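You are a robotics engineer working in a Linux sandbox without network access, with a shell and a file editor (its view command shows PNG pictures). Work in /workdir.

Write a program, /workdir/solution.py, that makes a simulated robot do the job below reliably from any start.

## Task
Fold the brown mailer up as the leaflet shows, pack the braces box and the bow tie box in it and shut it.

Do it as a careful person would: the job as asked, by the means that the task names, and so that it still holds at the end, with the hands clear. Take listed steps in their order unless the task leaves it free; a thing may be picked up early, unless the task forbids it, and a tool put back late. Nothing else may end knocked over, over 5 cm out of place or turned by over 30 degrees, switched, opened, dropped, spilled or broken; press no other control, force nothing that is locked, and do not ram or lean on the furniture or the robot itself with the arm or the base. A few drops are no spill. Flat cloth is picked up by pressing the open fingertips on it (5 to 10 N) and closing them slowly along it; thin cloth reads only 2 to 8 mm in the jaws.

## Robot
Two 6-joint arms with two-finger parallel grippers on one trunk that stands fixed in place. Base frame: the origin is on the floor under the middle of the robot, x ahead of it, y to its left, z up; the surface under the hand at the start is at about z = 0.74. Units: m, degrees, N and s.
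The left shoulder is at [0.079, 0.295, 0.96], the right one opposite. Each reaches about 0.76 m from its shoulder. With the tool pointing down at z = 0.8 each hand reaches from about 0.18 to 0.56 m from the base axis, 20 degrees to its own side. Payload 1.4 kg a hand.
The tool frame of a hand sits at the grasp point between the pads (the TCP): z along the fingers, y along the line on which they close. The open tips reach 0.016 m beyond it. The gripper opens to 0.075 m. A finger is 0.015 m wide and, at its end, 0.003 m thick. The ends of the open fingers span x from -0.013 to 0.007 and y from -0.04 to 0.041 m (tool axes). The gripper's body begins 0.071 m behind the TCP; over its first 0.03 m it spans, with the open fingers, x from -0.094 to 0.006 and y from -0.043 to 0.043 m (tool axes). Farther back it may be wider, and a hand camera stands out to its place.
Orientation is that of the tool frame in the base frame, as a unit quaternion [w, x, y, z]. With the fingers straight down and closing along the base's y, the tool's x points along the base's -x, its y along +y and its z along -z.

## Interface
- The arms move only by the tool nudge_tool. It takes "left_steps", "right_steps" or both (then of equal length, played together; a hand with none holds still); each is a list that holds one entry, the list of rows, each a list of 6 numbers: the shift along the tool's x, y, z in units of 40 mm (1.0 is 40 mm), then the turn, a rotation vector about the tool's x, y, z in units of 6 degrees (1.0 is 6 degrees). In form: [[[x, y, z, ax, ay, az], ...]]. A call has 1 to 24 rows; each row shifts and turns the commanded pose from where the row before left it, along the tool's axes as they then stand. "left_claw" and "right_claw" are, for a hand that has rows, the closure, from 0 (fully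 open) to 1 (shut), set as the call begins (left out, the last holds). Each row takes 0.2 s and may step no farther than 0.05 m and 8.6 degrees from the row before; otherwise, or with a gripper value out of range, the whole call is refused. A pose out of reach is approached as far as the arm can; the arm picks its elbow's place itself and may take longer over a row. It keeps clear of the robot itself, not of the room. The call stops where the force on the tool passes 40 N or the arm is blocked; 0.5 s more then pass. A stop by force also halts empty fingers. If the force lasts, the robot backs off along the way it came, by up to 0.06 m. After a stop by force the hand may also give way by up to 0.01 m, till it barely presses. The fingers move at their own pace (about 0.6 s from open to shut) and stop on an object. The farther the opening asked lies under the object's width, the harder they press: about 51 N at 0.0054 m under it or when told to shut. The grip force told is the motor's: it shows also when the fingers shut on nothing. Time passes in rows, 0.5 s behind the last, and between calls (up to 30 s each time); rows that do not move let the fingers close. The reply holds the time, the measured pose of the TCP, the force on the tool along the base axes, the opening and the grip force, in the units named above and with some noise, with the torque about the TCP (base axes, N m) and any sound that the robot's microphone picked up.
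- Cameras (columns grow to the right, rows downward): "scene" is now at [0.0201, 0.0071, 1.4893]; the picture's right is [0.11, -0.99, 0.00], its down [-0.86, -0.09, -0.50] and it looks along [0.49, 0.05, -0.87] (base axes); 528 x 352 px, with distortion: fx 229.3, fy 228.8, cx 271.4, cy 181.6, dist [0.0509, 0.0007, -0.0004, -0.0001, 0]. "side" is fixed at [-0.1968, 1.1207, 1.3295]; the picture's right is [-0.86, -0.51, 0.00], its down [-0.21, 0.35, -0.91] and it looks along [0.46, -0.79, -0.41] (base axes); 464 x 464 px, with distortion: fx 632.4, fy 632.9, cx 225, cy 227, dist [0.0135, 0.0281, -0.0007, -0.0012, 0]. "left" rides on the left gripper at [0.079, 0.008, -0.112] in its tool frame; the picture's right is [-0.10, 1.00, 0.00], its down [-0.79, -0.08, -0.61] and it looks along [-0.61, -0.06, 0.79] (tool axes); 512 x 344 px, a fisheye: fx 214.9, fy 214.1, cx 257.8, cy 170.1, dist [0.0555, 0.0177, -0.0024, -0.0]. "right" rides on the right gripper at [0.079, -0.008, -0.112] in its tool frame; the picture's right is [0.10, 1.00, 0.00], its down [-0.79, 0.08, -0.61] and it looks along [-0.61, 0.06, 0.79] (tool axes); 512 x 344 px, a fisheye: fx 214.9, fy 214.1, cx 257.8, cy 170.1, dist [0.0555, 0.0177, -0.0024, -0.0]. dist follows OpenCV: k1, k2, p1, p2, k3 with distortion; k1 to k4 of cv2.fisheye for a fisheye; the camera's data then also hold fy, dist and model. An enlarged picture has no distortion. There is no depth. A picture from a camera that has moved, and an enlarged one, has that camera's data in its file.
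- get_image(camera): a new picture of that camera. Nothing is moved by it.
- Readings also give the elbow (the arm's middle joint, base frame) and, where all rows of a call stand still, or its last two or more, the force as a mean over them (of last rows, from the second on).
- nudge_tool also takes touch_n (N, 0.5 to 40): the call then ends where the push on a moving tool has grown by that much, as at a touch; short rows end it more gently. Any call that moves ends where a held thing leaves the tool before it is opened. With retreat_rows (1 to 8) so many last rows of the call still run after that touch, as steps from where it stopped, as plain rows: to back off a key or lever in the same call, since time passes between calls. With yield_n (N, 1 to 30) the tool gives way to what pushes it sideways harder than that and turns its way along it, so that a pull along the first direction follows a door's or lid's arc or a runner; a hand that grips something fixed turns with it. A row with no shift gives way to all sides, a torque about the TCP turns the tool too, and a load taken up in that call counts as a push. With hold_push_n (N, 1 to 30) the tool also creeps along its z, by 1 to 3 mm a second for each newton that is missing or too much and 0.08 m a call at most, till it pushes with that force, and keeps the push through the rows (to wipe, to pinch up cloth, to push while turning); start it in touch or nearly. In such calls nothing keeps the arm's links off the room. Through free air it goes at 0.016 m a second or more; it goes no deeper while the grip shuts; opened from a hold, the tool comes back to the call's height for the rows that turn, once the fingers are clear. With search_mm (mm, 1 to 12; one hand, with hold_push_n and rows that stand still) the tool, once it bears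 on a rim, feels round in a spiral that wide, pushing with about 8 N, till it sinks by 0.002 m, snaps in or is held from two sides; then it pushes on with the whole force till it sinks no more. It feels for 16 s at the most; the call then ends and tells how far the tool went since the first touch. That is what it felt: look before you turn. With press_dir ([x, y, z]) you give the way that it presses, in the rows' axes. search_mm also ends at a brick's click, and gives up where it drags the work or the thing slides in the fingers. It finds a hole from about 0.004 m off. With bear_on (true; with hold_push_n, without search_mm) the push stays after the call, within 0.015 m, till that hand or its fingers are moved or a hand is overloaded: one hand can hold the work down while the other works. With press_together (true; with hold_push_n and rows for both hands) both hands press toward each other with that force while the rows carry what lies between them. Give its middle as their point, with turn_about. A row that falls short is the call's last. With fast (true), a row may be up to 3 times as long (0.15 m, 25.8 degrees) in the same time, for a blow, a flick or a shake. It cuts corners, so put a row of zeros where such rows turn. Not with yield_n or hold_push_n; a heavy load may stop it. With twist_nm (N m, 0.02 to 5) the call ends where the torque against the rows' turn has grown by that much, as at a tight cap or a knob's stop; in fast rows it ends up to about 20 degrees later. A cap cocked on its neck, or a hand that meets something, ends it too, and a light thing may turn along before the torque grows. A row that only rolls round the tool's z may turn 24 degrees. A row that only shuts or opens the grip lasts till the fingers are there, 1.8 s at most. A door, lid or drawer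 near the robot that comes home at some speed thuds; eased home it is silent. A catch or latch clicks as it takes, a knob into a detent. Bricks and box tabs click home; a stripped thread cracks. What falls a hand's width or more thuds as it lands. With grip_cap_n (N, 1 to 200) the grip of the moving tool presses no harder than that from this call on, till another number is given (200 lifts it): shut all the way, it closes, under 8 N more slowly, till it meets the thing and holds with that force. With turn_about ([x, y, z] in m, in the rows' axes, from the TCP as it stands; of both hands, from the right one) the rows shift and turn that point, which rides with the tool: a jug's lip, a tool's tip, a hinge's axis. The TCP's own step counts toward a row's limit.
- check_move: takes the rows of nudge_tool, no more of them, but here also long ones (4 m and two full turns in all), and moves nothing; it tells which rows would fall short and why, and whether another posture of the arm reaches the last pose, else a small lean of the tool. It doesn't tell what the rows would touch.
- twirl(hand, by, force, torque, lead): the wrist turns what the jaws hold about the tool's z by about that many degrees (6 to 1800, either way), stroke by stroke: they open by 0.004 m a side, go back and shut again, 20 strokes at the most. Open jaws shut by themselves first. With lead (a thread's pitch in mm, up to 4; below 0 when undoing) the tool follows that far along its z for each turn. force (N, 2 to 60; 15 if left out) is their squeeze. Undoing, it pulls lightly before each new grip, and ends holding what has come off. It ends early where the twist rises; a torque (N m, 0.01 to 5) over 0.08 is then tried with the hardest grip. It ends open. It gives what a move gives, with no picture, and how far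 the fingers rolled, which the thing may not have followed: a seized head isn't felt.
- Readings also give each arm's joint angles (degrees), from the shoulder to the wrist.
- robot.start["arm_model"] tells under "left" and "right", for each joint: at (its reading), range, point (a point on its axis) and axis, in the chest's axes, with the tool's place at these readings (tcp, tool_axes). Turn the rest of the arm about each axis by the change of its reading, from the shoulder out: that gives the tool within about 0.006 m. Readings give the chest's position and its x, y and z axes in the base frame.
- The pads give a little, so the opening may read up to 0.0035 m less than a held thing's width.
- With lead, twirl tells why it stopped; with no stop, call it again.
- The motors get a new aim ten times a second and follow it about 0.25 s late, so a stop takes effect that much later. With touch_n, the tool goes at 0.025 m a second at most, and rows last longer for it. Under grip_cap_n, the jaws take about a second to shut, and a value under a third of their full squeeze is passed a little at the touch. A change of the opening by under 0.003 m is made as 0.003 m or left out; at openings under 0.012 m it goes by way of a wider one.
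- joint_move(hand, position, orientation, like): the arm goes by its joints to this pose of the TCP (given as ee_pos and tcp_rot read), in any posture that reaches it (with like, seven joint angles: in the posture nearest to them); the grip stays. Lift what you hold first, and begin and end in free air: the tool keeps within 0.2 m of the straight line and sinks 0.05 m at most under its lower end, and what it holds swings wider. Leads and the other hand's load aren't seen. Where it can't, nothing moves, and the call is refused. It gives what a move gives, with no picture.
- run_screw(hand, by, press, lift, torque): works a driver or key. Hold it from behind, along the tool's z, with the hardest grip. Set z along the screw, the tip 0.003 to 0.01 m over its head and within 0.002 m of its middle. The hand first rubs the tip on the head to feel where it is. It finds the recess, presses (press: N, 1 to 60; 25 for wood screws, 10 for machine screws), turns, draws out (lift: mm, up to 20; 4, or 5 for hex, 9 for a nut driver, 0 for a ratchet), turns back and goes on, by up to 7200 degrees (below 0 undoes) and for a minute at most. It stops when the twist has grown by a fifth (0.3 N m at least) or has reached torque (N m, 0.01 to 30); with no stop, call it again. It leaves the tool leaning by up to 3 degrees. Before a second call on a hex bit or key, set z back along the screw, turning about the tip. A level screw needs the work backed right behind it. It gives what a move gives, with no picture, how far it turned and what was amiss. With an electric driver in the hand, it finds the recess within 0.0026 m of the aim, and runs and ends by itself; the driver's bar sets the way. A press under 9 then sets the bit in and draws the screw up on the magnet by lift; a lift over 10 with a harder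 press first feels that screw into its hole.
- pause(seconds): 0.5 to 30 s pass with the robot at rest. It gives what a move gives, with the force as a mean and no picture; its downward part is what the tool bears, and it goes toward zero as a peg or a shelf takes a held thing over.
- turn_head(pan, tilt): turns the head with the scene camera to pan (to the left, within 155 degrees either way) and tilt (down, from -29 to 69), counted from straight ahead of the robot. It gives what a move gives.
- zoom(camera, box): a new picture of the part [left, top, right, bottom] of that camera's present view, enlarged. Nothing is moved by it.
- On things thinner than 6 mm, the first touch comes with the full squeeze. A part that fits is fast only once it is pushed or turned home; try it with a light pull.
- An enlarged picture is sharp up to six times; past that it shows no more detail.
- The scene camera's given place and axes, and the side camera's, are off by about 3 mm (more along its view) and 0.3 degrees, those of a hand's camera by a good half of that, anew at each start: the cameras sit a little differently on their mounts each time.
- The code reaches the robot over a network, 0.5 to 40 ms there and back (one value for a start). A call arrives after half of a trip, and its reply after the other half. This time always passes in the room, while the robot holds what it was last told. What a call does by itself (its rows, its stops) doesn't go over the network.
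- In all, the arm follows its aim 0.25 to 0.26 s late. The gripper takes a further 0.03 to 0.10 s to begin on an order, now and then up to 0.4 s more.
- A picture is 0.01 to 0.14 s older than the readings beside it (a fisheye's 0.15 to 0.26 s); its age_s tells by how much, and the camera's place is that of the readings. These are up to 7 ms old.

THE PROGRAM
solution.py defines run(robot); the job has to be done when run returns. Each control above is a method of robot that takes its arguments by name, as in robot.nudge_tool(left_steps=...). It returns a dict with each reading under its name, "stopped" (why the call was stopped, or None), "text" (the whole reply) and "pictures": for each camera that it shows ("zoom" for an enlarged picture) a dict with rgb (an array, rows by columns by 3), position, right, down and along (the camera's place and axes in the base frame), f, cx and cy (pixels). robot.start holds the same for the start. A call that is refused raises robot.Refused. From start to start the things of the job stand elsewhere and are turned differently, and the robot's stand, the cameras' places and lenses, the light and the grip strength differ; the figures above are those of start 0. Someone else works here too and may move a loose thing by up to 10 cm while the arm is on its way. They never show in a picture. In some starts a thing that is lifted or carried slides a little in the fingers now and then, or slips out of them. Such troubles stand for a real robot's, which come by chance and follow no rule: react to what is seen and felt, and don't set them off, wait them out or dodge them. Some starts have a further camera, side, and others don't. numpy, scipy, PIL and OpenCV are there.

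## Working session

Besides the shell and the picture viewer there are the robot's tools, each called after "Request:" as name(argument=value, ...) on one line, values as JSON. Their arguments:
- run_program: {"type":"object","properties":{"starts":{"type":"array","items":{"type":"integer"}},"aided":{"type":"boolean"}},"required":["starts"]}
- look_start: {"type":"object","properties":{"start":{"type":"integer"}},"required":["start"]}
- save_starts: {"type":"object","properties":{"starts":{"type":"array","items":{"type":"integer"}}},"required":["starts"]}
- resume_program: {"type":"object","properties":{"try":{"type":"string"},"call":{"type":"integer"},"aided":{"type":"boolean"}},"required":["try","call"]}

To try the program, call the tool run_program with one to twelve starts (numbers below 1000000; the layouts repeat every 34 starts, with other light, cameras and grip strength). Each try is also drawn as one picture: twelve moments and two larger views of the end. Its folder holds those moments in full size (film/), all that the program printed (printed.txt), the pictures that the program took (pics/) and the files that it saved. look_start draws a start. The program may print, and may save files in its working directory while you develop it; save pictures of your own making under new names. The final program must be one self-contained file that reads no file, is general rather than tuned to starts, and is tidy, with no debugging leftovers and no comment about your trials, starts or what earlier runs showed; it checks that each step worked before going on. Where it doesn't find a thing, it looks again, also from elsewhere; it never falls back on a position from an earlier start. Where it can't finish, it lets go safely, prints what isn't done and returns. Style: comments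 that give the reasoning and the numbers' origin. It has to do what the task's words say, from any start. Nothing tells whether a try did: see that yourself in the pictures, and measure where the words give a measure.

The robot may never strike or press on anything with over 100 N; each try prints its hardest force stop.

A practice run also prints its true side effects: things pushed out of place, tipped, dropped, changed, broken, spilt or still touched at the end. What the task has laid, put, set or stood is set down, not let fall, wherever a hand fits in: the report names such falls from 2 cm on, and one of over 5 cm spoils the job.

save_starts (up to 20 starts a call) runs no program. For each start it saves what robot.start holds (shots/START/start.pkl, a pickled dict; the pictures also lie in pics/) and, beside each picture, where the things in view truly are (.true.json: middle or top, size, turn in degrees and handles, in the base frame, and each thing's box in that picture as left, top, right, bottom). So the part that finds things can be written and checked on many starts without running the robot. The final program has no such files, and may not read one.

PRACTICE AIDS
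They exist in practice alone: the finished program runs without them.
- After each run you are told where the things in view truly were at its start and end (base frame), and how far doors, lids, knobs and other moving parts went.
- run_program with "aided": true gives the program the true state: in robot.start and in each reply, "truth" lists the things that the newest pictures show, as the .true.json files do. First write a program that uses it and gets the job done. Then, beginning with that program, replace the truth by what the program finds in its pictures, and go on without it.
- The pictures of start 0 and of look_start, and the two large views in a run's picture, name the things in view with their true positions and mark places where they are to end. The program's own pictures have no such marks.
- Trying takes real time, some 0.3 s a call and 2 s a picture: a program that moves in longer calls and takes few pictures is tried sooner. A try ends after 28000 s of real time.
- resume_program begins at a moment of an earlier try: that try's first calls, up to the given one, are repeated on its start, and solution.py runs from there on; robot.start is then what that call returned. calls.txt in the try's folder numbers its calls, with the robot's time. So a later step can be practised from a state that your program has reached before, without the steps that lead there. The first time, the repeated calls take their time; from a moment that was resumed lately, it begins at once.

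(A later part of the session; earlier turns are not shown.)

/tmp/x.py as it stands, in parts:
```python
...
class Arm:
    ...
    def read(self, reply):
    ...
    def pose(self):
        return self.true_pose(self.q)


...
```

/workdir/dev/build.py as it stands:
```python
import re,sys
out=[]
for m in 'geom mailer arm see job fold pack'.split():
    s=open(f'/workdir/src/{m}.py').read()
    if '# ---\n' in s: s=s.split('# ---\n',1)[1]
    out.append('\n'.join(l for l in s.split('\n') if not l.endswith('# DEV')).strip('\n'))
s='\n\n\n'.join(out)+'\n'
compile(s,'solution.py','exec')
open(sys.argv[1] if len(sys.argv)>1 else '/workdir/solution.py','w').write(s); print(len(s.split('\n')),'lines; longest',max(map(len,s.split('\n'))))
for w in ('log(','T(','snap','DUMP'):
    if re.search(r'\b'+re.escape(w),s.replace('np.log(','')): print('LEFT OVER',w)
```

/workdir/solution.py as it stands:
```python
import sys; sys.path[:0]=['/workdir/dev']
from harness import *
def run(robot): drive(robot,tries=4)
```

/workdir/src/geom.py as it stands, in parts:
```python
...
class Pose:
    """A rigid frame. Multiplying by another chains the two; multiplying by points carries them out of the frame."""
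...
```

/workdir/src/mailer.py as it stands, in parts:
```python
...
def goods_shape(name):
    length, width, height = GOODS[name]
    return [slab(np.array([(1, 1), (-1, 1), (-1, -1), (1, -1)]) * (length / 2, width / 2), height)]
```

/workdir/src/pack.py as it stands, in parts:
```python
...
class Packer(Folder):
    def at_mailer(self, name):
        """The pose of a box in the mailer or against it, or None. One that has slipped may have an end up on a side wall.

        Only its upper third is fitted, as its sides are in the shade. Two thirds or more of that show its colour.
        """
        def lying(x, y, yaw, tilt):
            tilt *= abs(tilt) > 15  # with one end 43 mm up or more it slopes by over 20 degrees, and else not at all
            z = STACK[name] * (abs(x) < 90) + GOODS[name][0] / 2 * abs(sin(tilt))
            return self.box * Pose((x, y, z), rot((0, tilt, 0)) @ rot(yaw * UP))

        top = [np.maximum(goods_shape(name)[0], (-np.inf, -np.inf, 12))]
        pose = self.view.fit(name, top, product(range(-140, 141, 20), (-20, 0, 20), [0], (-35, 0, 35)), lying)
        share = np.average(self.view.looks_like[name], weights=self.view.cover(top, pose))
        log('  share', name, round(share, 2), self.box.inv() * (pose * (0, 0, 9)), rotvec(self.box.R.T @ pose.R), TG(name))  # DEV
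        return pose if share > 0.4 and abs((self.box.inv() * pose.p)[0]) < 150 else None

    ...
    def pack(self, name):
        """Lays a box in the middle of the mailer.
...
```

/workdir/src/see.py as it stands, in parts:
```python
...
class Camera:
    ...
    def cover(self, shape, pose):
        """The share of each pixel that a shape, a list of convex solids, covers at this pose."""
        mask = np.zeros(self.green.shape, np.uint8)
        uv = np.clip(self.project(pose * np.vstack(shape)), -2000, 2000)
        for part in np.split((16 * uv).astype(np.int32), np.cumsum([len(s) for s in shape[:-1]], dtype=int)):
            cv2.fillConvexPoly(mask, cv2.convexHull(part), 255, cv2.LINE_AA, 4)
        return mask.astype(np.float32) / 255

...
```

```bash
cd /workdir && python3 - <<'E'
s=open('src/pack.py').read()
old=s[s.index('        Only its upper third is fitted'):s.index('        pose = self.view.fit(')]
new='''        Only its upper half is fitted, as its sides are in the shade. Two thirds or more of that show its colour.
        """
        def lying(x, y, yaw, tilt):
            tilt *= abs(x) + length / 2 > 88  # only a box that reaches a wall can rest on it
            z = STACK[name] * (abs(x) < 90) + length / 2 * abs(sin(tilt))
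            return self.box * Pose((x, y, z), rot((0, tilt, 0)) @ rot(yaw * UP))

        length, _, height = GOODS[name]
        top = [np.maximum(goods_shape(name)[0], (-np.inf, -np.inf, height / 2))]
'''
s=s.replace(old,new); open('src/pack.py','w').write(s)
E
sed -n 1,72p src/pack.py | grep -v '# DEV'; python3 dev/build.py
```

```text
from fold import *
# ---
# ---------------------------------------------------------------- Packing, shutting and the order of the work

TRIES = 4


class Packer(Folder):
    def at_mailer(self, name):
        """The pose of a box in the mailer or against it, or None. One that has slipped may have an end up on a side wall.

        Only its upper half is fitted, as its sides are in the shade. Two thirds or more of that show its colour.
        """
        def lying(x, y, yaw, tilt):
            tilt *= abs(x) + length / 2 > 88  # only a box that reaches a wall can rest on it
            z = STACK[name] * (abs(x) < 90) + length / 2 * abs(sin(tilt))
            return self.box * Pose((x, y, z), rot((0, tilt, 0)) @ rot(yaw * UP))

        length, _, height = GOODS[name]
        top = [np.maximum(goods_shape(name)[0], (-np.inf, -np.inf, height / 2))]
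        pose = self.view.fit(name, top, product(range(-140, 141, 20), (-20, 0, 20), [0], (-35, 0, 35)), lying)
        share = np.average(self.view.looks_like[name], weights=self.view.cover(top, pose))
        return pose if share > 0.4 and abs((self.box.inv() * pose.p)[0]) < 150 else None

    def is_packed(self, name):
        """Whether a box lies below the rim and leaves room for the wings (x = 79) and the tuck flap (y = -52)."""
        pose = self.at_mailer(name)
        return pose and (abs(self.box.inv() * pose * goods_shape(name)[0]) < (77, 50, RIM - 5)).all()

    def pick_again(self, name, routes):
        """Like pick, for a box that has slipped at the mailer: it must not be turned round, and the jaws have less room."""
        plan = self.plan_carry(name, routes, turns=[0])
        if not plan:
            raise Stopped(f"the {name} has fallen where no hand can take it")
        hand, grasp, route = plan
        pose = self.goods[name] * grasp
        self.hands.jump(hand, (route[1] * grasp).shifted(60 * UP))  # beside the mailer, since a jump swings wide
        self.go(hand, pose.shifted(80 * UP), gap=GOODS[name][1] + 16)
        if not self.grasp(hand, name, pose):
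            raise Stopped(f"the {name} could not be taken up again")
        return plan

    def pack(self, name):
        """Lays a box in the middle of the mailer.

        It travels low as far as the mailer's side, crosses 18 mm above the rim and 6 mm toward the front, where the
        gripper clears the lid, and is let go only once it bears on its support. The jaws then open by no more than
        they need, for want of room.
        """
        slipped = self.at_mailer(name)
        if not slipped:
            self.bring(on_table(AHEAD["lid"], 0, -90))
        self.goods[name] = slipped or self.locate(name, goods_shape(name))
        x, over, height = (self.box.inv() * self.goods[name].p)[0], RIM + 18, STACK[name]
        stops = [(230 * np.sign(x), -6, 16), (230 * np.sign(x), -6, over), (0, -6, over), (0, 3, over),
                 (0, 3, height + 10), (0, 3, height + 1)]
        routes = [[self.box * Pose(stop, rot((4, 0, 0))) for stop in stops]]
        hand, grasp, route = self.pick_again(name, routes) if slipped else self.pick(name, routes)
        arm, ways = self.arms[hand], [stop * grasp for stop in route]
        way_in = ways[:4] if abs(x) > 90 else []
        done = (self.carry(hand, name, arm.aim.shifted(16 * UP), *way_in, step=20)
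                and self.carry(hand, name, ways[4], (ways[5], -2 * UP), step=6))
        if not done:
            self.lower(hand, name)
        self.go(hand, arm.aim, gap=GOODS[name][1] + 7)
        high = arm.aim.shifted((ways[3].p[2] + 20 - arm.aim.p[2]) * UP)
        way_out = ways[2:0:-1] if abs(self.finger_place(hand)[0]) < 150 else []  # from over the mailer, the way it came
        self.go(hand, high, *[way.shifted(20 * UP) for way in way_out], step=15)
        self.rest(hand)

1903 lines; longest 127
```

```bash
cd /workdir && python3 - <<'E'
s=open('src/pack.py').read()
s=s.replace("weights=self.view.cover(top, pose))","weights=self.view.cover(top, pose) + 1e-9)")
s=s.replace("return pose if share > 0.4 and abs((self.box.inv() * pose.p)[0]) < 150 else None",
"return pose if share > 0.4 and (abs(self.box.inv() * pose.p)[:2] < (150, 60)).all() else None")
s=s.replace('''        way_in = ways[:4] if abs(x) > 90 else []
''','''        way_in = ways[:4] if abs(x) > 90 else []  # one that is inside already only has to be put right
''')
open('src/pack.py','w').write(s)
E
python3 dev/build.py && python3 -m pyflakes solution.py 2>/dev/null; grep -nEi 'trial|start [0-9]|earlier|DEV|debug|truth|open\(|pickle|TODO|run [0-9]' solution.py; awk 'length>120' solution.py | wc -l; grep -n '#' solution.py | wc -l; cp -r src src_bak15; cp solution.py cand_134.py
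```

```text
1903 lines; longest 127
20
100
```

Request:
run_program(starts=[107,108,109,110,111,112,113,114,115,116])

```text
start 107: the program ran to its end; ended at 978 s after 634 calls; force stops 0; side effects: none; picture: runs/134_start107/film.png
truly, at the start (base frame, m): brown mailer middle [0.463, -0.055, 0.741], turned -26.0 degrees; braces box middle [0.505, -0.284, 0.749], turned -154.0 degrees; brown mailer inside top [0.464, -0.051, 0.743], turned -26.0 degrees; bow tie box middle [0.333, 0.187, 0.749], turned 12.0 degrees; brown mailer left inner wall middle [0.29, 0.028, 0.741], turned to 0.0 degrees (shut 90.0, open 0.0); brown mailer left wall top middle [0.32, 0.013, 0.741], turned to 0.0 degrees (shut 90.0, open 0.0); brown mailer left back ear middle [0.396, 0.072, 0.741], turned to 0.0 degrees (shut 90.0, open 0.0); brown mailer left outer wall middle [0.351, -0.001, 0.741], turned to -0.0 degrees (shut 90.0, open 0.0); brown mailer left lid wing middle [0.443, 0.147, 0.741], turned to 0.0 degrees (shut 90.0, open 0.0); brown mailer left front ear middle [0.322, -0.082, 0.741], turned to -0.0 degrees (shut 90.0, open 0.0); brown mailer back wall middle [0.5, 0.024, 0.741], turned to -0.0 degrees (shut 90.0, open 0.0); brown mailer lid middle [0.537, 0.101, 0.741], turned to -0.0 degrees (shut 90.0, open 0.0); brown mailer front wall middle [0.425, -0.133, 0.741], turned to 0.0 degrees (shut 90.0, open 0.0); brown mailer tuck flap middle [0.572, 0.175, 0.741], turned to -0.0 degrees (shut 90.0, open 0.0); brown mailer right back ear middle [0.603, -0.027, 0.741], turned to 0.0 degrees (shut 90.0, open 0.0); brown mailer right lid wing middle [0.632, 0.056, 0.741], turned to 0.0 degrees (shut 90.0, open 0.0)
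truly, at the end (base frame, m): brown mailer middle [0.379, -0.001, 0.741], turned -91.0 degrees; braces box middle [0.379, -0.003, 0.752], turned -91.0 degrees; brown mailer inside top [0.383, -0.001, 0.743], turned -91.0 degrees; bow tie box middle [0.379, 0.002, 0.77], turned -91.0 degrees; brown mailer right wall top middle [0.378, -0.091, 0.803], turned to 88.1 degrees (shut 90.0, open 0.0); brown mailer left wall top middle [0.381, 0.089, 0.803], turned to 82.1 degrees (shut 90.0, open 0.0); brown mailer right front ear middle [0.346, -0.09, 0.771], turned to 89.5 degrees (shut 90.0, open 0.0); brown mailer right outer wall middle [0.378, -0.095, 0.772], turned to 89.5 degrees (shut 90.0, open 0.0); brown mailer left front ear middle [0.349, 0.09, 0.771], turned to 89.5 degrees (shut 90.0, open 0.0); brown mailer right inner wall middle [0.378, -0.087, 0.773], turned to 91.3 degrees (shut 90.0, open 0.0); brown mailer left outer wall middle [0.381, 0.092, 0.772], turned to 89.6 degrees (shut 90.0, open 0.0); brown mailer right lid wing middle [0.378, -0.081, 0.778], turned to 94.1 degrees (shut 90.0, open 0.0); brown mailer right back ear middle [0.409, -0.092, 0.77], turned to 89.5 degrees (shut 90.0, open 0.0); brown mailer left inner wall middle [0.381, 0.085, 0.773], turned to 97.2 degrees (shut 90.0, open 0.0); brown mailer left lid wing middle [0.382, 0.079, 0.778], turned to 94.3 degrees (shut 90.0, open 0.0); brown mailer left back ear middle [0.412, 0.088, 0.77], turned to 89.5 degrees (shut 90.0, open 0.0)
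truly, parts that move: brown mailer left inner wall turns from 90 (shut) to 0 (open) degrees: 0 at the start, -0.1 to 107.6 on the way, 97.2 at the end; brown mailer left wall top turns from 90 (shut) to 0 (open) degrees: 0 at the start, 0 to 98.5 on the way, 82.1 at the end; brown mailer left back ear turns from 90 (shut) to 0 (open) degrees: 0 at the start, -47.7 to 137.4 on the way, 89.5 at the end; brown mailer left outer wall turns from 90 (shut) to 0 (open) degrees: -0 at the start, -0 to 90.4 on the way, 89.6 at the end; brown mailer left lid wing turns from 90 (shut) to 0 (open) degrees: 0 at the start, 0 to 159.6 on the way, 94.3 at the end; brown mailer left front ear turns from 90 (shut) to 0 (open) degrees: -0 at the start, -19.3 to 144.8 on the way, 89.5 at the end; brown mailer back wall turns from 90 (shut) to 0 (open) degrees: -0 at the start, -0.3 to 153.7 on the way, 91.2 at the end; brown mailer lid turns from 90 (shut) to 0 (open) degrees: -0 at the start, -76.4 to 91.2 on the way, 91.2 at the end
The mailer is folded, packed and shut.

start 108: the program ran to its end; ended at 964 s after 635 calls; force stops 0; side effects: none; picture: runs/134_start108/film.png
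truly, at the start (base frame, m): brown mailer middle [0.435, -0.064, 0.741], turned 1.0 degrees; braces box middle [0.558, -0.385, 0.749], turned -9.0 degrees; brown mailer inside top [0.435, -0.06, 0.743], turned 1.0 degrees; bow tie box middle [0.379, 0.285, 0.749], turned 174.0 degrees; brown mailer left lid wing middle [0.326, 0.107, 0.741], turned to 0.0 degrees (shut 90.0, open 0.0); brown mailer left back ear middle [0.318, 0.019, 0.741], turned to 0.0 degrees (shut 90.0, open 0.0); brown mailer lid middle [0.43, 0.109, 0.741], turned to -0.0 degrees (shut 90.0, open 0.0); brown mailer tuck flap middle [0.428, 0.191, 0.741], turned to -0.0 degrees (shut 90.0, open 0.0); brown mailer back wall middle [0.432, 0.024, 0.741], turned to -0.0 degrees (shut 90.0, open 0.0); brown mailer left outer wall middle [0.311, -0.067, 0.741], turned to -0.0 degrees (shut 90.0, open 0.0); brown mailer left wall top middle [0.277, -0.068, 0.741], turned to -0.0 degrees (shut 90.0, open 0.0); brown mailer left inner wall middle [0.244, -0.068, 0.741], turned to -0.0 degrees (shut 90.0, open 0.0); brown mailer right lid wing middle [0.535, 0.112, 0.741], turned to 0.0 degrees (shut 90.0, open 0.0); brown mailer right back ear middle [0.547, 0.025, 0.741], turned to 0.0 degrees (shut 90.0, open 0.0); brown mailer left front ear middle [0.322, -0.152, 0.741], turned to -0.0 degrees (shut 90.0, open 0.0); brown mailer front wall middle [0.437, -0.15, 0.741], turned to 0.0 degrees (shut 90.0, open 0.0)
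truly, at the end (base frame, m): brown mailer middle [0.382, 0.001, 0.741], turned -91.0 degrees; braces box middle [0.379, -0.001, 0.752], turned 89.0 degrees; brown mailer inside top [0.386, 0.001, 0.743], turned -91.0 degrees; bow tie box middle [0.381, 0.005, 0.77], turned 89.0 degrees; brown mailer right wall top middle [0.381, -0.09, 0.803], turned to 89.7 degrees (shut 90.0, open 0.0); brown mailer left wall top middle [0.384, 0.091, 0.802], turned to 90.6 degrees (shut 90.0, open 0.0); brown mailer right front ear middle [0.349, -0.089, 0.771], turned to 89.5 degrees (shut 90.0, open 0.0); brown mailer left front ear middle [0.352, 0.091, 0.771], turned to 89.5 degrees (shut 90.0, open 0.0); brown mailer right outer wall middle [0.381, -0.093, 0.772], turned to 89.5 degrees (shut 90.0, open 0.0); brown mailer left outer wall middle [0.384, 0.094, 0.772], turned to 89.5 degrees (shut 90.0, open 0.0); brown mailer right inner wall middle [0.381, -0.086, 0.773], turned to 89.7 degrees (shut 90.0, open 0.0); brown mailer right lid wing middle [0.381, -0.081, 0.778], turned to 91.3 degrees (shut 90.0, open 0.0); brown mailer left inner wall middle [0.384, 0.087, 0.772], turned to 88.8 degrees (shut 90.0, open 0.0); brown mailer left lid wing middle [0.384, 0.081, 0.778], turned to 92.9 degrees (shut 90.0, open 0.0); brown mailer right back ear middle [0.412, -0.09, 0.77], turned to 89.5 degrees (shut 90.0, open 0.0); brown mailer left back ear middle [0.415, 0.09, 0.77], turned to 89.5 degrees (shut 90.0, open 0.0)
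truly, parts that move: brown mailer left lid wing turns from 90 (shut) to 0 (open) degrees: 0 at the start, 0 to 157.2 on the way, 92.9 at the end; brown mailer left back ear turns from 90 (shut) to 0 (open) degrees: 0 at the start, -46.5 to 139.5 on the way, 89.5 at the end; brown mailer lid turns from 90 (shut) to 0 (open) degrees: -0 at the start, -77.6 to 91.2 on the way, 91.2 at the end; brown mailer tuck flap turns from 90 (shut) to 0 (open) degrees: -0 at the start, -0 to 145.9 on the way, 88.4 at the end; brown mailer back wall turns from 90 (shut) to 0 (open) degrees: -0 at the start, -0.2 to 153.3 on the way, 91.2 at the end; brown mailer left outer wall turns from 90 (shut) to 0 (open) degrees: -0 at the start, -0 to 90.4 on the way, 89.5 at the end; brown mailer left wall top turns from 90 (shut) to 0 (open) degrees: -0 at the start, -0 to 98.3 on the way, 90.6 at the end; brown mailer left inner wall turns from 90 (shut) to 0 (open) degrees: -0 at the start, -0.1 to 108.6 on the way, 88.8 at the end
The mailer is folded, packed and shut.

start 109: the program ran to its end; ended at 941 s after 610 calls; force stops 1, the hardest at 40 N; side effects: none; picture: runs/134_start109/film.png
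truly, at the start (base frame, m): brown mailer middle [0.461, 0.136, 0.741], turned -14.0 degrees; braces box middle [0.438, -0.329, 0.749], turned -13.0 degrees; brown mailer inside top [0.462, 0.14, 0.743], turned -14.0 degrees; bow tie box middle [0.294, 0.398, 0.749], turned 36.0 degrees; brown mailer left lid wing middle [0.4, 0.329, 0.741], turned to 0.0 degrees (shut 90.0, open 0.0); brown mailer left back ear middle [0.37, 0.246, 0.741], turned to 0.0 degrees (shut 90.0, open 0.0); brown mailer left wall top middle [0.308, 0.173, 0.741], turned to 0.0 degrees (shut 90.0, open 0.0); brown mailer left outer wall middle [0.341, 0.165, 0.741], turned to -0.0 degrees (shut 90.0, open 0.0); brown mailer left inner wall middle [0.276, 0.181, 0.741], turned to 0.0 degrees (shut 90.0, open 0.0); brown mailer lid middle [0.502, 0.304, 0.741], turned to -0.0 degrees (shut 90.0, open 0.0); brown mailer back wall middle [0.482, 0.221, 0.741], turned to -0.0 degrees (shut 90.0, open 0.0); brown mailer tuck flap middle [0.521, 0.383, 0.741], turned to -0.0 degrees (shut 90.0, open 0.0); brown mailer left front ear middle [0.33, 0.079, 0.741], turned to -0.0 degrees (shut 90.0, open 0.0); brown mailer right lid wing middle [0.603, 0.28, 0.741], turned to 0.0 degrees (shut 90.0, open 0.0); brown mailer right back ear middle [0.593, 0.192, 0.741], turned to 0.0 degrees (shut 90.0, open 0.0); brown mailer front wall middle [0.441, 0.052, 0.741], turned to 0.0 degrees (shut 90.0, open 0.0)
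truly, at the end (base frame, m): brown mailer middle [0.389, 0.003, 0.741], turned -93.0 degrees; braces box middle [0.387, 0.001, 0.752], turned 87.0 degrees; brown mailer inside top [0.393, 0.003, 0.743], turned -93.0 degrees; bow tie box middle [0.389, 0.0, 0.77], turned -93.0 degrees; brown mailer left wall top middle [0.395, 0.094, 0.802], turned to 90.5 degrees (shut 90.0, open 0.0); brown mailer left front ear middle [0.363, 0.095, 0.771], turned to 89.5 degrees (shut 90.0, open 0.0); brown mailer right wall top middle [0.384, -0.087, 0.802], turned to 90.9 degrees (shut 90.0, open 0.0); brown mailer left outer wall middle [0.395, 0.097, 0.772], turned to 89.5 degrees (shut 90.0, open 0.0); brown mailer left inner wall middle [0.394, 0.09, 0.772], turned to 88.9 degrees (shut 90.0, open 0.0); brown mailer left lid wing middle [0.395, 0.084, 0.778], turned to 92.9 degrees (shut 90.0, open 0.0); brown mailer right outer wall middle [0.384, -0.09, 0.772], turned to 89.5 degrees (shut 90.0, open 0.0); brown mailer right front ear middle [0.352, -0.085, 0.771], turned to 89.5 degrees (shut 90.0, open 0.0); brown mailer left back ear middle [0.425, 0.092, 0.77], turned to 89.5 degrees (shut 90.0, open 0.0); brown mailer right inner wall middle [0.384, -0.083, 0.772], turned to 88.4 degrees (shut 90.0, open 0.0); brown mailer right lid wing middle [0.385, -0.077, 0.778], turned to 93.9 degrees (shut 90.0, open 0.0); brown mailer right back ear middle [0.415, -0.088, 0.77], turned to 89.5 degrees (shut 90.0, open 0.0)
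truly, parts that move: brown mailer left lid wing turns from 90 (shut) to 0 (open) degrees: 0 at the start, 0 to 157.1 on the way, 92.9 at the end; brown mailer left back ear turns from 90 (shut) to 0 (open) degrees: 0 at the start, -51.3 to 142.8 on the way, 89.5 at the end; brown mailer left wall top turns from 90 (shut) to 0 (open) degrees: 0 at the start, -0.2 to 98.7 on the way, 90.5 at the end; brown mailer left outer wall turns from 90 (shut) to 0 (open) degrees: -0 at the start, -0.1 to 90.4 on the way, 89.5 at the end; brown mailer left inner wall turns from 90 (shut) to 0 (open) degrees: 0 at the start, -0.1 to 107.8 on the way, 88.9 at the end; brown mailer lid turns from 90 (shut) to 0 (open) degrees: -0 at the start, -76 to 91.2 on the way, 91.1 at the end; brown mailer back wall turns from 90 (shut) to 0 (open) degrees: -0 at the start, -0.3 to 154.8 on the way, 91.2 at the end; brown mailer tuck flap turns from 90 (shut) to 0 (open) degrees: -0 at the start, -0 to 145.2 on the way, 88.4 at the end
The mailer is folded, packed and shut.

start 110: the program ran to its end; ended at 956 s after 623 calls; force stops 0; side effects: none; picture: runs/134_start110/film.png
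truly, at the start (base frame, m): brown mailer middle [0.46, 0.067, 0.741], turned -107.0 degrees; braces box middle [0.4, -0.363, 0.749], turned -58.0 degrees; brown mailer inside top [0.464, 0.066, 0.743], turned -107.0 degrees; bow tie box middle [0.381, 0.378, 0.749], turned -68.0 degrees; brown mailer front wall middle [0.377, 0.092, 0.741], turned to 0.0 degrees (shut 90.0, open 0.0); brown mailer left front ear middle [0.411, 0.202, 0.741], turned to -0.0 degrees (shut 90.0, open 0.0); brown mailer left outer wall middle [0.496, 0.186, 0.741], turned to -0.0 degrees (shut 90.0, open 0.0); brown mailer left wall top middle [0.506, 0.219, 0.741], turned to 0.0 degrees (shut 90.0, open 0.0); brown mailer right front ear middle [0.345, -0.018, 0.741], turned to -0.0 degrees (shut 90.0, open 0.0); brown mailer left inner wall middle [0.515, 0.25, 0.741], turned to 0.0 degrees (shut 90.0, open 0.0); brown mailer left back ear middle [0.575, 0.153, 0.741], turned to 0.0 degrees (shut 90.0, open 0.0); brown mailer back wall middle [0.544, 0.042, 0.741], turned to -0.0 degrees (shut 90.0, open 0.0); brown mailer right outer wall middle [0.425, -0.051, 0.741], turned to -0.0 degrees (shut 90.0, open 0.0); brown mailer right inner wall middle [0.406, -0.116, 0.741], turned to 0.0 degrees (shut 90.0, open 0.0); brown mailer right wall top middle [0.415, -0.084, 0.741], turned to 0.0 degrees (shut 90.0, open 0.0); brown mailer right back ear middle [0.51, -0.067, 0.741], turned to 0.0 degrees (shut 90.0, open 0.0)
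truly, at the end (base frame, m): brown mailer middle [0.372, -0.001, 0.741], turned -89.0 degrees; braces box middle [0.37, -0.002, 0.752], turned 91.0 degrees; brown mailer inside top [0.376, -0.001, 0.743], turned -89.0 degrees; bow tie box middle [0.371, -0.002, 0.77], turned 90.0 degrees; brown mailer right wall top middle [0.374, -0.091, 0.803], turned to 88.6 degrees (shut 90.0, open 0.0); brown mailer left wall top middle [0.371, 0.089, 0.803], turned to 83.8 degrees (shut 90.0, open 0.0); brown mailer right front ear middle [0.342, -0.092, 0.771], turned to 89.5 degrees (shut 90.0, open 0.0); brown mailer right outer wall middle [0.374, -0.094, 0.772], turned to 89.5 degrees (shut 90.0, open 0.0); brown mailer left front ear middle [0.339, 0.089, 0.771], turned to 89.5 degrees (shut 90.0, open 0.0); brown mailer left outer wall middle [0.371, 0.093, 0.772], turned to 89.6 degrees (shut 90.0, open 0.0); brown mailer right inner wall middle [0.374, -0.087, 0.773], turned to 90.7 degrees (shut 90.0, open 0.0); brown mailer right lid wing middle [0.374, -0.081, 0.778], turned to 93.8 degrees (shut 90.0, open 0.0); brown mailer left inner wall middle [0.371, 0.086, 0.773], turned to 95.5 degrees (shut 90.0, open 0.0); brown mailer left lid wing middle [0.371, 0.08, 0.778], turned to 93.6 degrees (shut 90.0, open 0.0); brown mailer right back ear middle [0.405, -0.09, 0.77], turned to 89.5 degrees (shut 90.0, open 0.0); brown mailer left back ear middle [0.401, 0.09, 0.77], turned to 89.5 degrees (shut 90.0, open 0.0)
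truly, parts that move: brown mailer front wall turns from 90 (shut) to 0 (open) degrees: 0 at the start, 0 to 145.1 on the way, 89.2 at the end; brown mailer left front ear turns from 90 (shut) to 0 (open) degrees: -0 at the start, -15.9 to 149.5 on the way, 89.5 at the end; brown mailer left outer wall turns from 90 (shut) to 0 (open) degrees: -0 at the start, -0.1 to 90.4 on the way, 89.6 at the end; brown mailer left wall top turns from 90 (shut) to 0 (open) degrees: 0 at the start, 0 to 98.7 on the way, 83.8 at the end; brown mailer right front ear turns from 90 (shut) to 0 (open) degrees: -0 at the start, -23.6 to 149.5 on the way, 89.5 at the end; brown mailer left inner wall turns from 90 (shut) to 0 (open) degrees: 0 at the start, 0 to 110 on the way, 95.5 at the end; brown mailer left back ear turns from 90 (shut) to 0 (open) degrees: 0 at the start, -47.2 to 140.9 on the way, 89.5 at the end; brown mailer back wall turns from 90 (shut) to 0 (open) degrees: -0 at the start, -0.2 to 153.5 on the way, 91.2 at the end
The mailer is folded, packed and shut.

start 111: the program ran to its end; ended at 1053 s after 707 calls; force stops 8, the hardest at 42 N; side effects: none; picture: runs/134_start111/film.png
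truly, at the start (base frame, m): brown mailer middle [0.349, 0.031, 0.741], turned 38.0 degrees; braces box middle [0.332, -0.346, 0.749], turned -149.0 degrees; brown mailer inside top [0.347, 0.034, 0.743], turned 38.0 degrees; bow tie box middle [0.368, 0.365, 0.749], turned -71.0 degrees; brown mailer left front ear middle [0.312, -0.107, 0.741], turned to -0.0 degrees (shut 90.0, open 0.0); brown mailer left outer wall middle [0.252, -0.045, 0.741], turned to -0.0 degrees (shut 90.0, open 0.0); brown mailer left wall top middle [0.225, -0.066, 0.741], turned to 0.0 degrees (shut 90.0, open 0.0); brown mailer left inner wall middle [0.199, -0.087, 0.741], turned to 0.0 degrees (shut 90.0, open 0.0); brown mailer front wall middle [0.403, -0.037, 0.741], turned to 0.0 degrees (shut 90.0, open 0.0); brown mailer left back ear middle [0.206, 0.027, 0.741], turned to 0.0 degrees (shut 90.0, open 0.0); brown mailer back wall middle [0.295, 0.1, 0.741], turned to -0.0 degrees (shut 90.0, open 0.0); brown mailer lid middle [0.242, 0.167, 0.741], turned to -0.0 degrees (shut 90.0, open 0.0); brown mailer right lid wing middle [0.324, 0.232, 0.741], turned to 0.0 degrees (shut 90.0, open 0.0); brown mailer right back ear middle [0.386, 0.17, 0.741], turned to 0.0 degrees (shut 90.0, open 0.0); brown mailer tuck flap middle [0.192, 0.231, 0.741], turned to -0.0 degrees (shut 90.0, open 0.0); brown mailer right front ear middle [0.492, 0.035, 0.741], turned to -0.0 degrees (shut 90.0, open 0.0)
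truly, at the end (base frame, m): brown mailer middle [0.377, 0.0, 0.741], turned -91.0 degrees; braces box middle [0.374, -0.002, 0.752], turned -92.0 degrees; brown mailer inside top [0.381, 0.0, 0.743], turned -91.0 degrees; bow tie box middle [0.376, 0.001, 0.77], turned 88.0 degrees; brown mailer right wall top middle [0.375, -0.09, 0.803], turned to 89.1 degrees (shut 90.0, open 0.0); brown mailer left wall top middle [0.379, 0.09, 0.803], turned to 88.6 degrees (shut 90.0, open 0.0); brown mailer right front ear middle [0.343, -0.09, 0.771], turned to 89.5 degrees (shut 90.0, open 0.0); brown mailer right outer wall middle [0.375, -0.094, 0.772], turned to 89.5 degrees (shut 90.0, open 0.0); brown mailer left front ear middle [0.347, 0.091, 0.771], turned to 89.5 degrees (shut 90.0, open 0.0); brown mailer left outer wall middle [0.379, 0.093, 0.772], turned to 89.5 degrees (shut 90.0, open 0.0); brown mailer right inner wall middle [0.375, -0.087, 0.773], turned to 90.2 degrees (shut 90.0, open 0.0); brown mailer right lid wing middle [0.376, -0.081, 0.778], turned to 93.0 degrees (shut 90.0, open 0.0); brown mailer left inner wall middle [0.379, 0.086, 0.773], turned to 90.7 degrees (shut 90.0, open 0.0); brown mailer right back ear middle [0.406, -0.091, 0.77], turned to 89.5 degrees (shut 90.0, open 0.0); brown mailer left lid wing middle [0.379, 0.08, 0.778], turned to 94.1 degrees (shut 90.0, open 0.0); brown mailer left back ear middle [0.41, 0.089, 0.77], turned to 89.5 degrees (shut 90.0, open 0.0)
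truly, parts that move: brown mailer left front ear turns from 90 (shut) to 0 (open) degrees: -0 at the start, -18.7 to 146.9 on the way, 89.5 at the end; brown mailer left outer wall turns from 90 (shut) to 0 (open) degrees: -0 at the start, -0 to 90.4 on the way, 89.5 at the end; brown mailer left wall top turns from 90 (shut) to 0 (open) degrees: 0 at the start, -0.1 to 99.4 on the way, 88.6 at the end; brown mailer left inner wall turns from 90 (shut) to 0 (open) degrees: 0 at the start, -0.1 to 107 on the way, 90.7 at the end; brown mailer front wall turns from 90 (shut) to 0 (open) degrees: 0 at the start, 0 to 146.1 on the way, 89.2 at the end; brown mailer left back ear turns from 90 (shut) to 0 (open) degrees: 0 at the start, -46.6 to 139.1 on the way, 89.5 at the end; brown mailer back wall turns from 90 (shut) to 0 (open) degrees: -0 at the start, -0.2 to 153.2 on the way, 91.2 at the end; brown mailer lid turns from 90 (shut) to 0 (open) degrees: -0 at the start, -77.4 to 91.2 on the way, 91.1 at the end
The mailer is folded, packed and shut.

start 112: the program ran to its end; ended at 970 s after 632 calls; force stops 1, the hardest at 40 N; side effects: none; picture: runs/134_start112/film.png
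truly, at the start (base frame, m): brown mailer middle [0.464, 0.006, 0.741], turned -58.0 degrees; braces box middle [0.47, -0.401, 0.749], turned 28.0 degrees; brown mailer inside top [0.468, 0.008, 0.743], turned -58.0 degrees; bow tie box middle [0.655, 0.305, 0.749], turned 65.0 degrees; brown mailer front wall middle [0.391, -0.039, 0.741], turned to 0.0 degrees (shut 90.0, open 0.0); brown mailer right front ear middle [0.452, -0.136, 0.741], turned to -0.0 degrees (shut 90.0, open 0.0); brown mailer left front ear middle [0.331, 0.059, 0.741], turned to -0.0 degrees (shut 90.0, open 0.0); brown mailer right outer wall middle [0.53, -0.099, 0.741], turned to -0.0 degrees (shut 90.0, open 0.0); brown mailer right wall top middle [0.548, -0.128, 0.741], turned to 0.0 degrees (shut 90.0, open 0.0); brown mailer right inner wall middle [0.565, -0.156, 0.741], turned to 0.0 degrees (shut 90.0, open 0.0); brown mailer left outer wall middle [0.399, 0.112, 0.741], turned to -0.0 degrees (shut 90.0, open 0.0); brown mailer left inner wall middle [0.363, 0.169, 0.741], turned to 0.0 degrees (shut 90.0, open 0.0); brown mailer left wall top middle [0.381, 0.14, 0.741], turned to 0.0 degrees (shut 90.0, open 0.0); brown mailer back wall middle [0.538, 0.052, 0.741], turned to -0.0 degrees (shut 90.0, open 0.0); brown mailer right back ear middle [0.598, -0.046, 0.741], turned to 0.0 degrees (shut 90.0, open 0.0); brown mailer left back ear middle [0.476, 0.149, 0.741], turned to 0.0 degrees (shut 90.0, open 0.0)
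truly, at the end (base frame, m): brown mailer middle [0.369, 0.004, 0.741], turned -92.0 degrees; braces box middle [0.369, 0.002, 0.752], turned 89.0 degrees; brown mailer inside top [0.373, 0.004, 0.743], turned -92.0 degrees; bow tie box middle [0.368, 0.002, 0.77], turned -92.0 degrees; brown mailer left wall top middle [0.372, 0.095, 0.803], turned to 90.3 degrees (shut 90.0, open 0.0); brown mailer right wall top middle [0.367, -0.086, 0.803], turned to 83.9 degrees (shut 90.0, open 0.0); brown mailer left front ear middle [0.34, 0.095, 0.771], turned to 89.5 degrees (shut 90.0, open 0.0); brown mailer left outer wall middle [0.372, 0.098, 0.772], turned to 89.5 degrees (shut 90.0, open 0.0); brown mailer left inner wall middle [0.371, 0.091, 0.772], turned to 89.0 degrees (shut 90.0, open 0.0); brown mailer left lid wing middle [0.372, 0.085, 0.778], turned to 93.4 degrees (shut 90.0, open 0.0); brown mailer right front ear middle [0.335, -0.085, 0.771], turned to 89.5 degrees (shut 90.0, open 0.0); brown mailer right outer wall middle [0.366, -0.089, 0.772], turned to 89.6 degrees (shut 90.0, open 0.0); brown mailer left back ear middle [0.402, 0.094, 0.77], turned to 89.5 degrees (shut 90.0, open 0.0); brown mailer right inner wall middle [0.367, -0.082, 0.773], turned to 95.4 degrees (shut 90.0, open 0.0); brown mailer right lid wing middle [0.367, -0.076, 0.778], turned to 93.3 degrees (shut 90.0, open 0.0); brown mailer right back ear middle [0.397, -0.087, 0.77], turned to 89.5 degrees (shut 90.0, open 0.0)
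truly, parts that move: brown mailer front wall turns from 90 (shut) to 0 (open) degrees: 0 at the start, -0.1 to 142.3 on the way, 89.2 at the end; brown mailer right front ear turns from 90 (shut) to 0 (open) degrees: -0 at the start, -15.9 to 149.8 on the way, 89.5 at the end; brown mailer left front ear turns from 90 (shut) to 0 (open) degrees: -0 at the start, -8.1 to 148.2 on the way, 89.5 at the end; brown mailer right outer wall turns from 90 (shut) to 0 (open) degrees: -0 at the start, -0.2 to 90.4 on the way, 89.6 at the end; brown mailer right wall top turns from 90 (shut) to 0 (open) degrees: 0 at the start, 0 to 97.1 on the way, 83.9 at the end; brown mailer right inner wall turns from 90 (shut) to 0 (open) degrees: 0 at the start, 0 to 114.1 on the way, 95.4 at the end; brown mailer left outer wall turns from 90 (shut) to 0 (open) degrees: -0 at the start, -0.1 to 90.4 on the way, 89.5 at the end; brown mailer left inner wall turns from 90 (shut) to 0 (open) degrees: 0 at the start, 0 to 109.3 on the way, 89 at the end
The mailer is folded, packed and shut.

start 113: the program ran to its end; ended at 961 s after 634 calls; force stops 0; side effects: none; picture: runs/134_start113/film.png
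truly, at the start (base frame, m): brown mailer middle [0.467, 0.075, 0.741], turned -153.0 degrees; braces box middle [0.446, -0.346, 0.749], turned -72.0 degrees; brown mailer inside top [0.469, 0.071, 0.743], turned -153.0 degrees; bow tie box middle [0.563, 0.375, 0.749], turned 107.0 degrees; brown mailer right inner wall middle [0.296, -0.01, 0.741], turned to -0.0 degrees (shut 90.0, open 0.0); brown mailer right wall top middle [0.326, 0.004, 0.741], turned to -0.0 degrees (shut 90.0, open 0.0); brown mailer right back ear middle [0.403, -0.053, 0.741], turned to 0.0 degrees (shut 90.0, open 0.0); brown mailer right outer wall middle [0.356, 0.02, 0.741], turned to -0.0 degrees (shut 90.0, open 0.0); brown mailer right lid wing middle [0.451, -0.127, 0.741], turned to 0.0 degrees (shut 90.0, open 0.0); brown mailer right front ear middle [0.326, 0.1, 0.741], turned to -0.0 degrees (shut 90.0, open 0.0); brown mailer back wall middle [0.506, -0.003, 0.741], turned to -0.0 degrees (shut 90.0, open 0.0); brown mailer lid middle [0.544, -0.079, 0.741], turned to -0.0 degrees (shut 90.0, open 0.0); brown mailer front wall middle [0.429, 0.153, 0.741], turned to 0.0 degrees (shut 90.0, open 0.0); brown mailer tuck flap middle [0.581, -0.152, 0.741], turned to -0.0 degrees (shut 90.0, open 0.0)
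truly, at the end (base frame, m): brown mailer middle [0.381, 0.001, 0.741], turned -90.0 degrees; braces box middle [0.38, 0.002, 0.752], turned 90.0 degrees; brown mailer inside top [0.385, 0.001, 0.743], turned -90.0 degrees; bow tie box middle [0.379, 0.007, 0.77], turned 90.0 degrees; brown mailer right wall top middle [0.381, -0.089, 0.803], turned to 88.5 degrees (shut 90.0, open 0.0); brown mailer left wall top middle [0.382, 0.091, 0.803], turned to 87.9 degrees (shut 90.0, open 0.0); brown mailer right front ear middle [0.349, -0.089, 0.771], turned to 89.5 degrees (shut 90.0, open 0.0); brown mailer right outer wall middle [0.381, -0.093, 0.772], turned to 89.5 degrees (shut 90.0, open 0.0); brown mailer left front ear middle [0.35, 0.091, 0.771], turned to 89.5 degrees (shut 90.0, open 0.0); brown mailer left outer wall middle [0.382, 0.094, 0.772], turned to 89.5 degrees (shut 90.0, open 0.0); brown mailer right inner wall middle [0.381, -0.086, 0.773], turned to 90.8 degrees (shut 90.0, open 0.0); brown mailer right lid wing middle [0.382, -0.081, 0.778], turned to 91.7 degrees (shut 90.0, open 0.0); brown mailer right back ear middle [0.412, -0.09, 0.77], turned to 89.5 degrees (shut 90.0, open 0.0); brown mailer left inner wall middle [0.382, 0.087, 0.773], turned to 91.5 degrees (shut 90.0, open 0.0); brown mailer left lid wing middle [0.382, 0.082, 0.778], turned to 92.1 degrees (shut 90.0, open 0.0); brown mailer left back ear middle [0.413, 0.091, 0.77], turned to 89.5 degrees (shut 90.0, open 0.0)
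truly, parts that move: brown mailer right inner wall turns from 90 (shut) to 0 (open) degrees: -0 at the start, -2.1 to 109.6 on the way, 90.8 at the end; brown mailer right wall top turns from 90 (shut) to 0 (open) degrees: -0 at the start, -0 to 97.9 on the way, 88.5 at the end; brown mailer right back ear turns from 90 (shut) to 0 (open) degrees: 0 at the start, -49.2 to 140.7 on the way, 89.5 at the end; brown mailer right outer wall turns from 90 (shut) to 0 (open) degrees: -0 at the start, -0.2 to 90.4 on the way, 89.5 at the end; brown mailer right lid wing turns from 90 (shut) to 0 (open) degrees: 0 at the start, 0 to 155.7 on the way, 91.7 at the end; brown mailer right front ear turns from 90 (shut) to 0 (open) degrees: -0 at the start, -21.1 to 148.5 on the way, 89.5 at the end; brown mailer back wall turns from 90 (shut) to 0 (open) degrees: -0 at the start, -0.2 to 153.4 on the way, 91.2 at the end; brown mailer lid turns from 90 (shut) to 0 (open) degrees: -0 at the start, -74.5 to 91.2 on the way, 91.2 at the end
The mailer is folded, packed and shut.

start 114: the program ran to its end; ended at 961 s after 631 calls; force stops 1, the hardest at 40 N; side effects: none; picture: runs/134_start114/film.png
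truly, at the start (base frame, m): brown mailer middle [0.405, 0.04, 0.741], turned -155.0 degrees; braces box middle [0.371, -0.371, 0.749], turned 172.0 degrees; brown mailer inside top [0.406, 0.036, 0.743], turned -155.0 degrees; bow tie box middle [0.373, 0.372, 0.749], turned 50.0 degrees; brown mailer front wall middle [0.369, 0.119, 0.741], turned to 0.0 degrees (shut 90.0, open 0.0); brown mailer left front ear middle [0.474, 0.166, 0.741], turned to -0.0 degrees (shut 90.0, open 0.0); brown mailer right front ear middle [0.265, 0.07, 0.741], turned to -0.0 degrees (shut 90.0, open 0.0); brown mailer right inner wall middle [0.231, -0.039, 0.741], turned to 0.0 degrees (shut 90.0, open 0.0); brown mailer right wall top middle [0.261, -0.026, 0.741], turned to 0.0 degrees (shut 90.0, open 0.0); brown mailer right outer wall middle [0.292, -0.012, 0.741], turned to -0.0 degrees (shut 90.0, open 0.0); brown mailer right back ear middle [0.336, -0.086, 0.741], turned to 0.0 degrees (shut 90.0, open 0.0); brown mailer left outer wall middle [0.518, 0.092, 0.741], turned to -0.0 degrees (shut 90.0, open 0.0); brown mailer right lid wing middle [0.382, -0.161, 0.741], turned to 0.0 degrees (shut 90.0, open 0.0); brown mailer left wall top middle [0.548, 0.106, 0.741], turned to 0.0 degrees (shut 90.0, open 0.0); brown mailer left inner wall middle [0.579, 0.119, 0.741], turned to 0.0 degrees (shut 90.0, open 0.0); brown mailer back wall middle [0.441, -0.039, 0.741], turned to -0.0 degrees (shut 90.0, open 0.0)
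truly, at the end (base frame, m): brown mailer middle [0.374, -0.009, 0.741], turned -92.0 degrees; braces box middle [0.375, -0.013, 0.752], turned -92.0 degrees; brown mailer inside top [0.378, -0.01, 0.743], turned -92.0 degrees; bow tie box middle [0.374, -0.005, 0.77], turned -93.0 degrees; brown mailer right wall top middle [0.37, -0.1, 0.803], turned to 81.2 degrees (shut 90.0, open 0.0); brown mailer left wall top middle [0.378, 0.081, 0.802], turned to 90.7 degrees (shut 90.0, open 0.0); brown mailer right front ear middle [0.339, -0.098, 0.771], turned to 89.5 degrees (shut 90.0, open 0.0); brown mailer right outer wall middle [0.37, -0.103, 0.772], turned to 89.6 degrees (shut 90.0, open 0.0); brown mailer left front ear middle [0.346, 0.082, 0.771], turned to 89.5 degrees (shut 90.0, open 0.0); brown mailer left outer wall middle [0.378, 0.084, 0.772], turned to 89.5 degrees (shut 90.0, open 0.0); brown mailer right inner wall middle [0.371, -0.096, 0.774], turned to 98.1 degrees (shut 90.0, open 0.0); brown mailer right lid wing middle [0.371, -0.09, 0.778], turned to 92.7 degrees (shut 90.0, open 0.0); brown mailer left inner wall middle [0.378, 0.077, 0.772], turned to 88.7 degrees (shut 90.0, open 0.0); brown mailer left lid wing middle [0.378, 0.072, 0.778], turned to 92.0 degrees (shut 90.0, open 0.0); brown mailer right back ear middle [0.401, -0.101, 0.77], turned to 89.5 degrees (shut 90.0, open 0.0); brown mailer left back ear middle [0.409, 0.079, 0.77], turned to 89.5 degrees (shut 90.0, open 0.0)
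truly, parts that move: brown mailer front wall turns from 90 (shut) to 0 (open) degrees: 0 at the start, 0 to 146.1 on the way, 89.2 at the end; brown mailer left front ear turns from 90 (shut) to 0 (open) degrees: -0 at the start, -19 to 146.8 on the way, 89.5 at the end; brown mailer right front ear turns from 90 (shut) to 0 (open) degrees: -0 at the start, -26.8 to 148 on the way, 89.5 at the end; brown mailer right inner wall turns from 90 (shut) to 0 (open) degrees: 0 at the start, -1.4 to 110.3 on the way, 98.1 at the end; brown mailer right wall top turns from 90 (shut) to 0 (open) degrees: 0 at the start, 0 to 98.7 on the way, 81.2 at the end; brown mailer right outer wall turns from 90 (shut) to 0 (open) degrees: -0 at the start, -0.2 to 90.4 on the way, 89.6 at the end; brown mailer right back ear turns from 90 (shut) to 0 (open) degrees: 0 at the start, -52.4 to 140.9 on the way, 89.5 at the end; brown mailer left outer wall turns from 90 (shut) to 0 (open) degrees: -0 at the start, -0 to 90.4 on the way, 89.5 at the end
The mailer is folded, packed and shut.

start 115: the program ran to its end; ended at 961 s after 628 calls; force stops 0; side effects: none; picture: runs/134_start115/film.png
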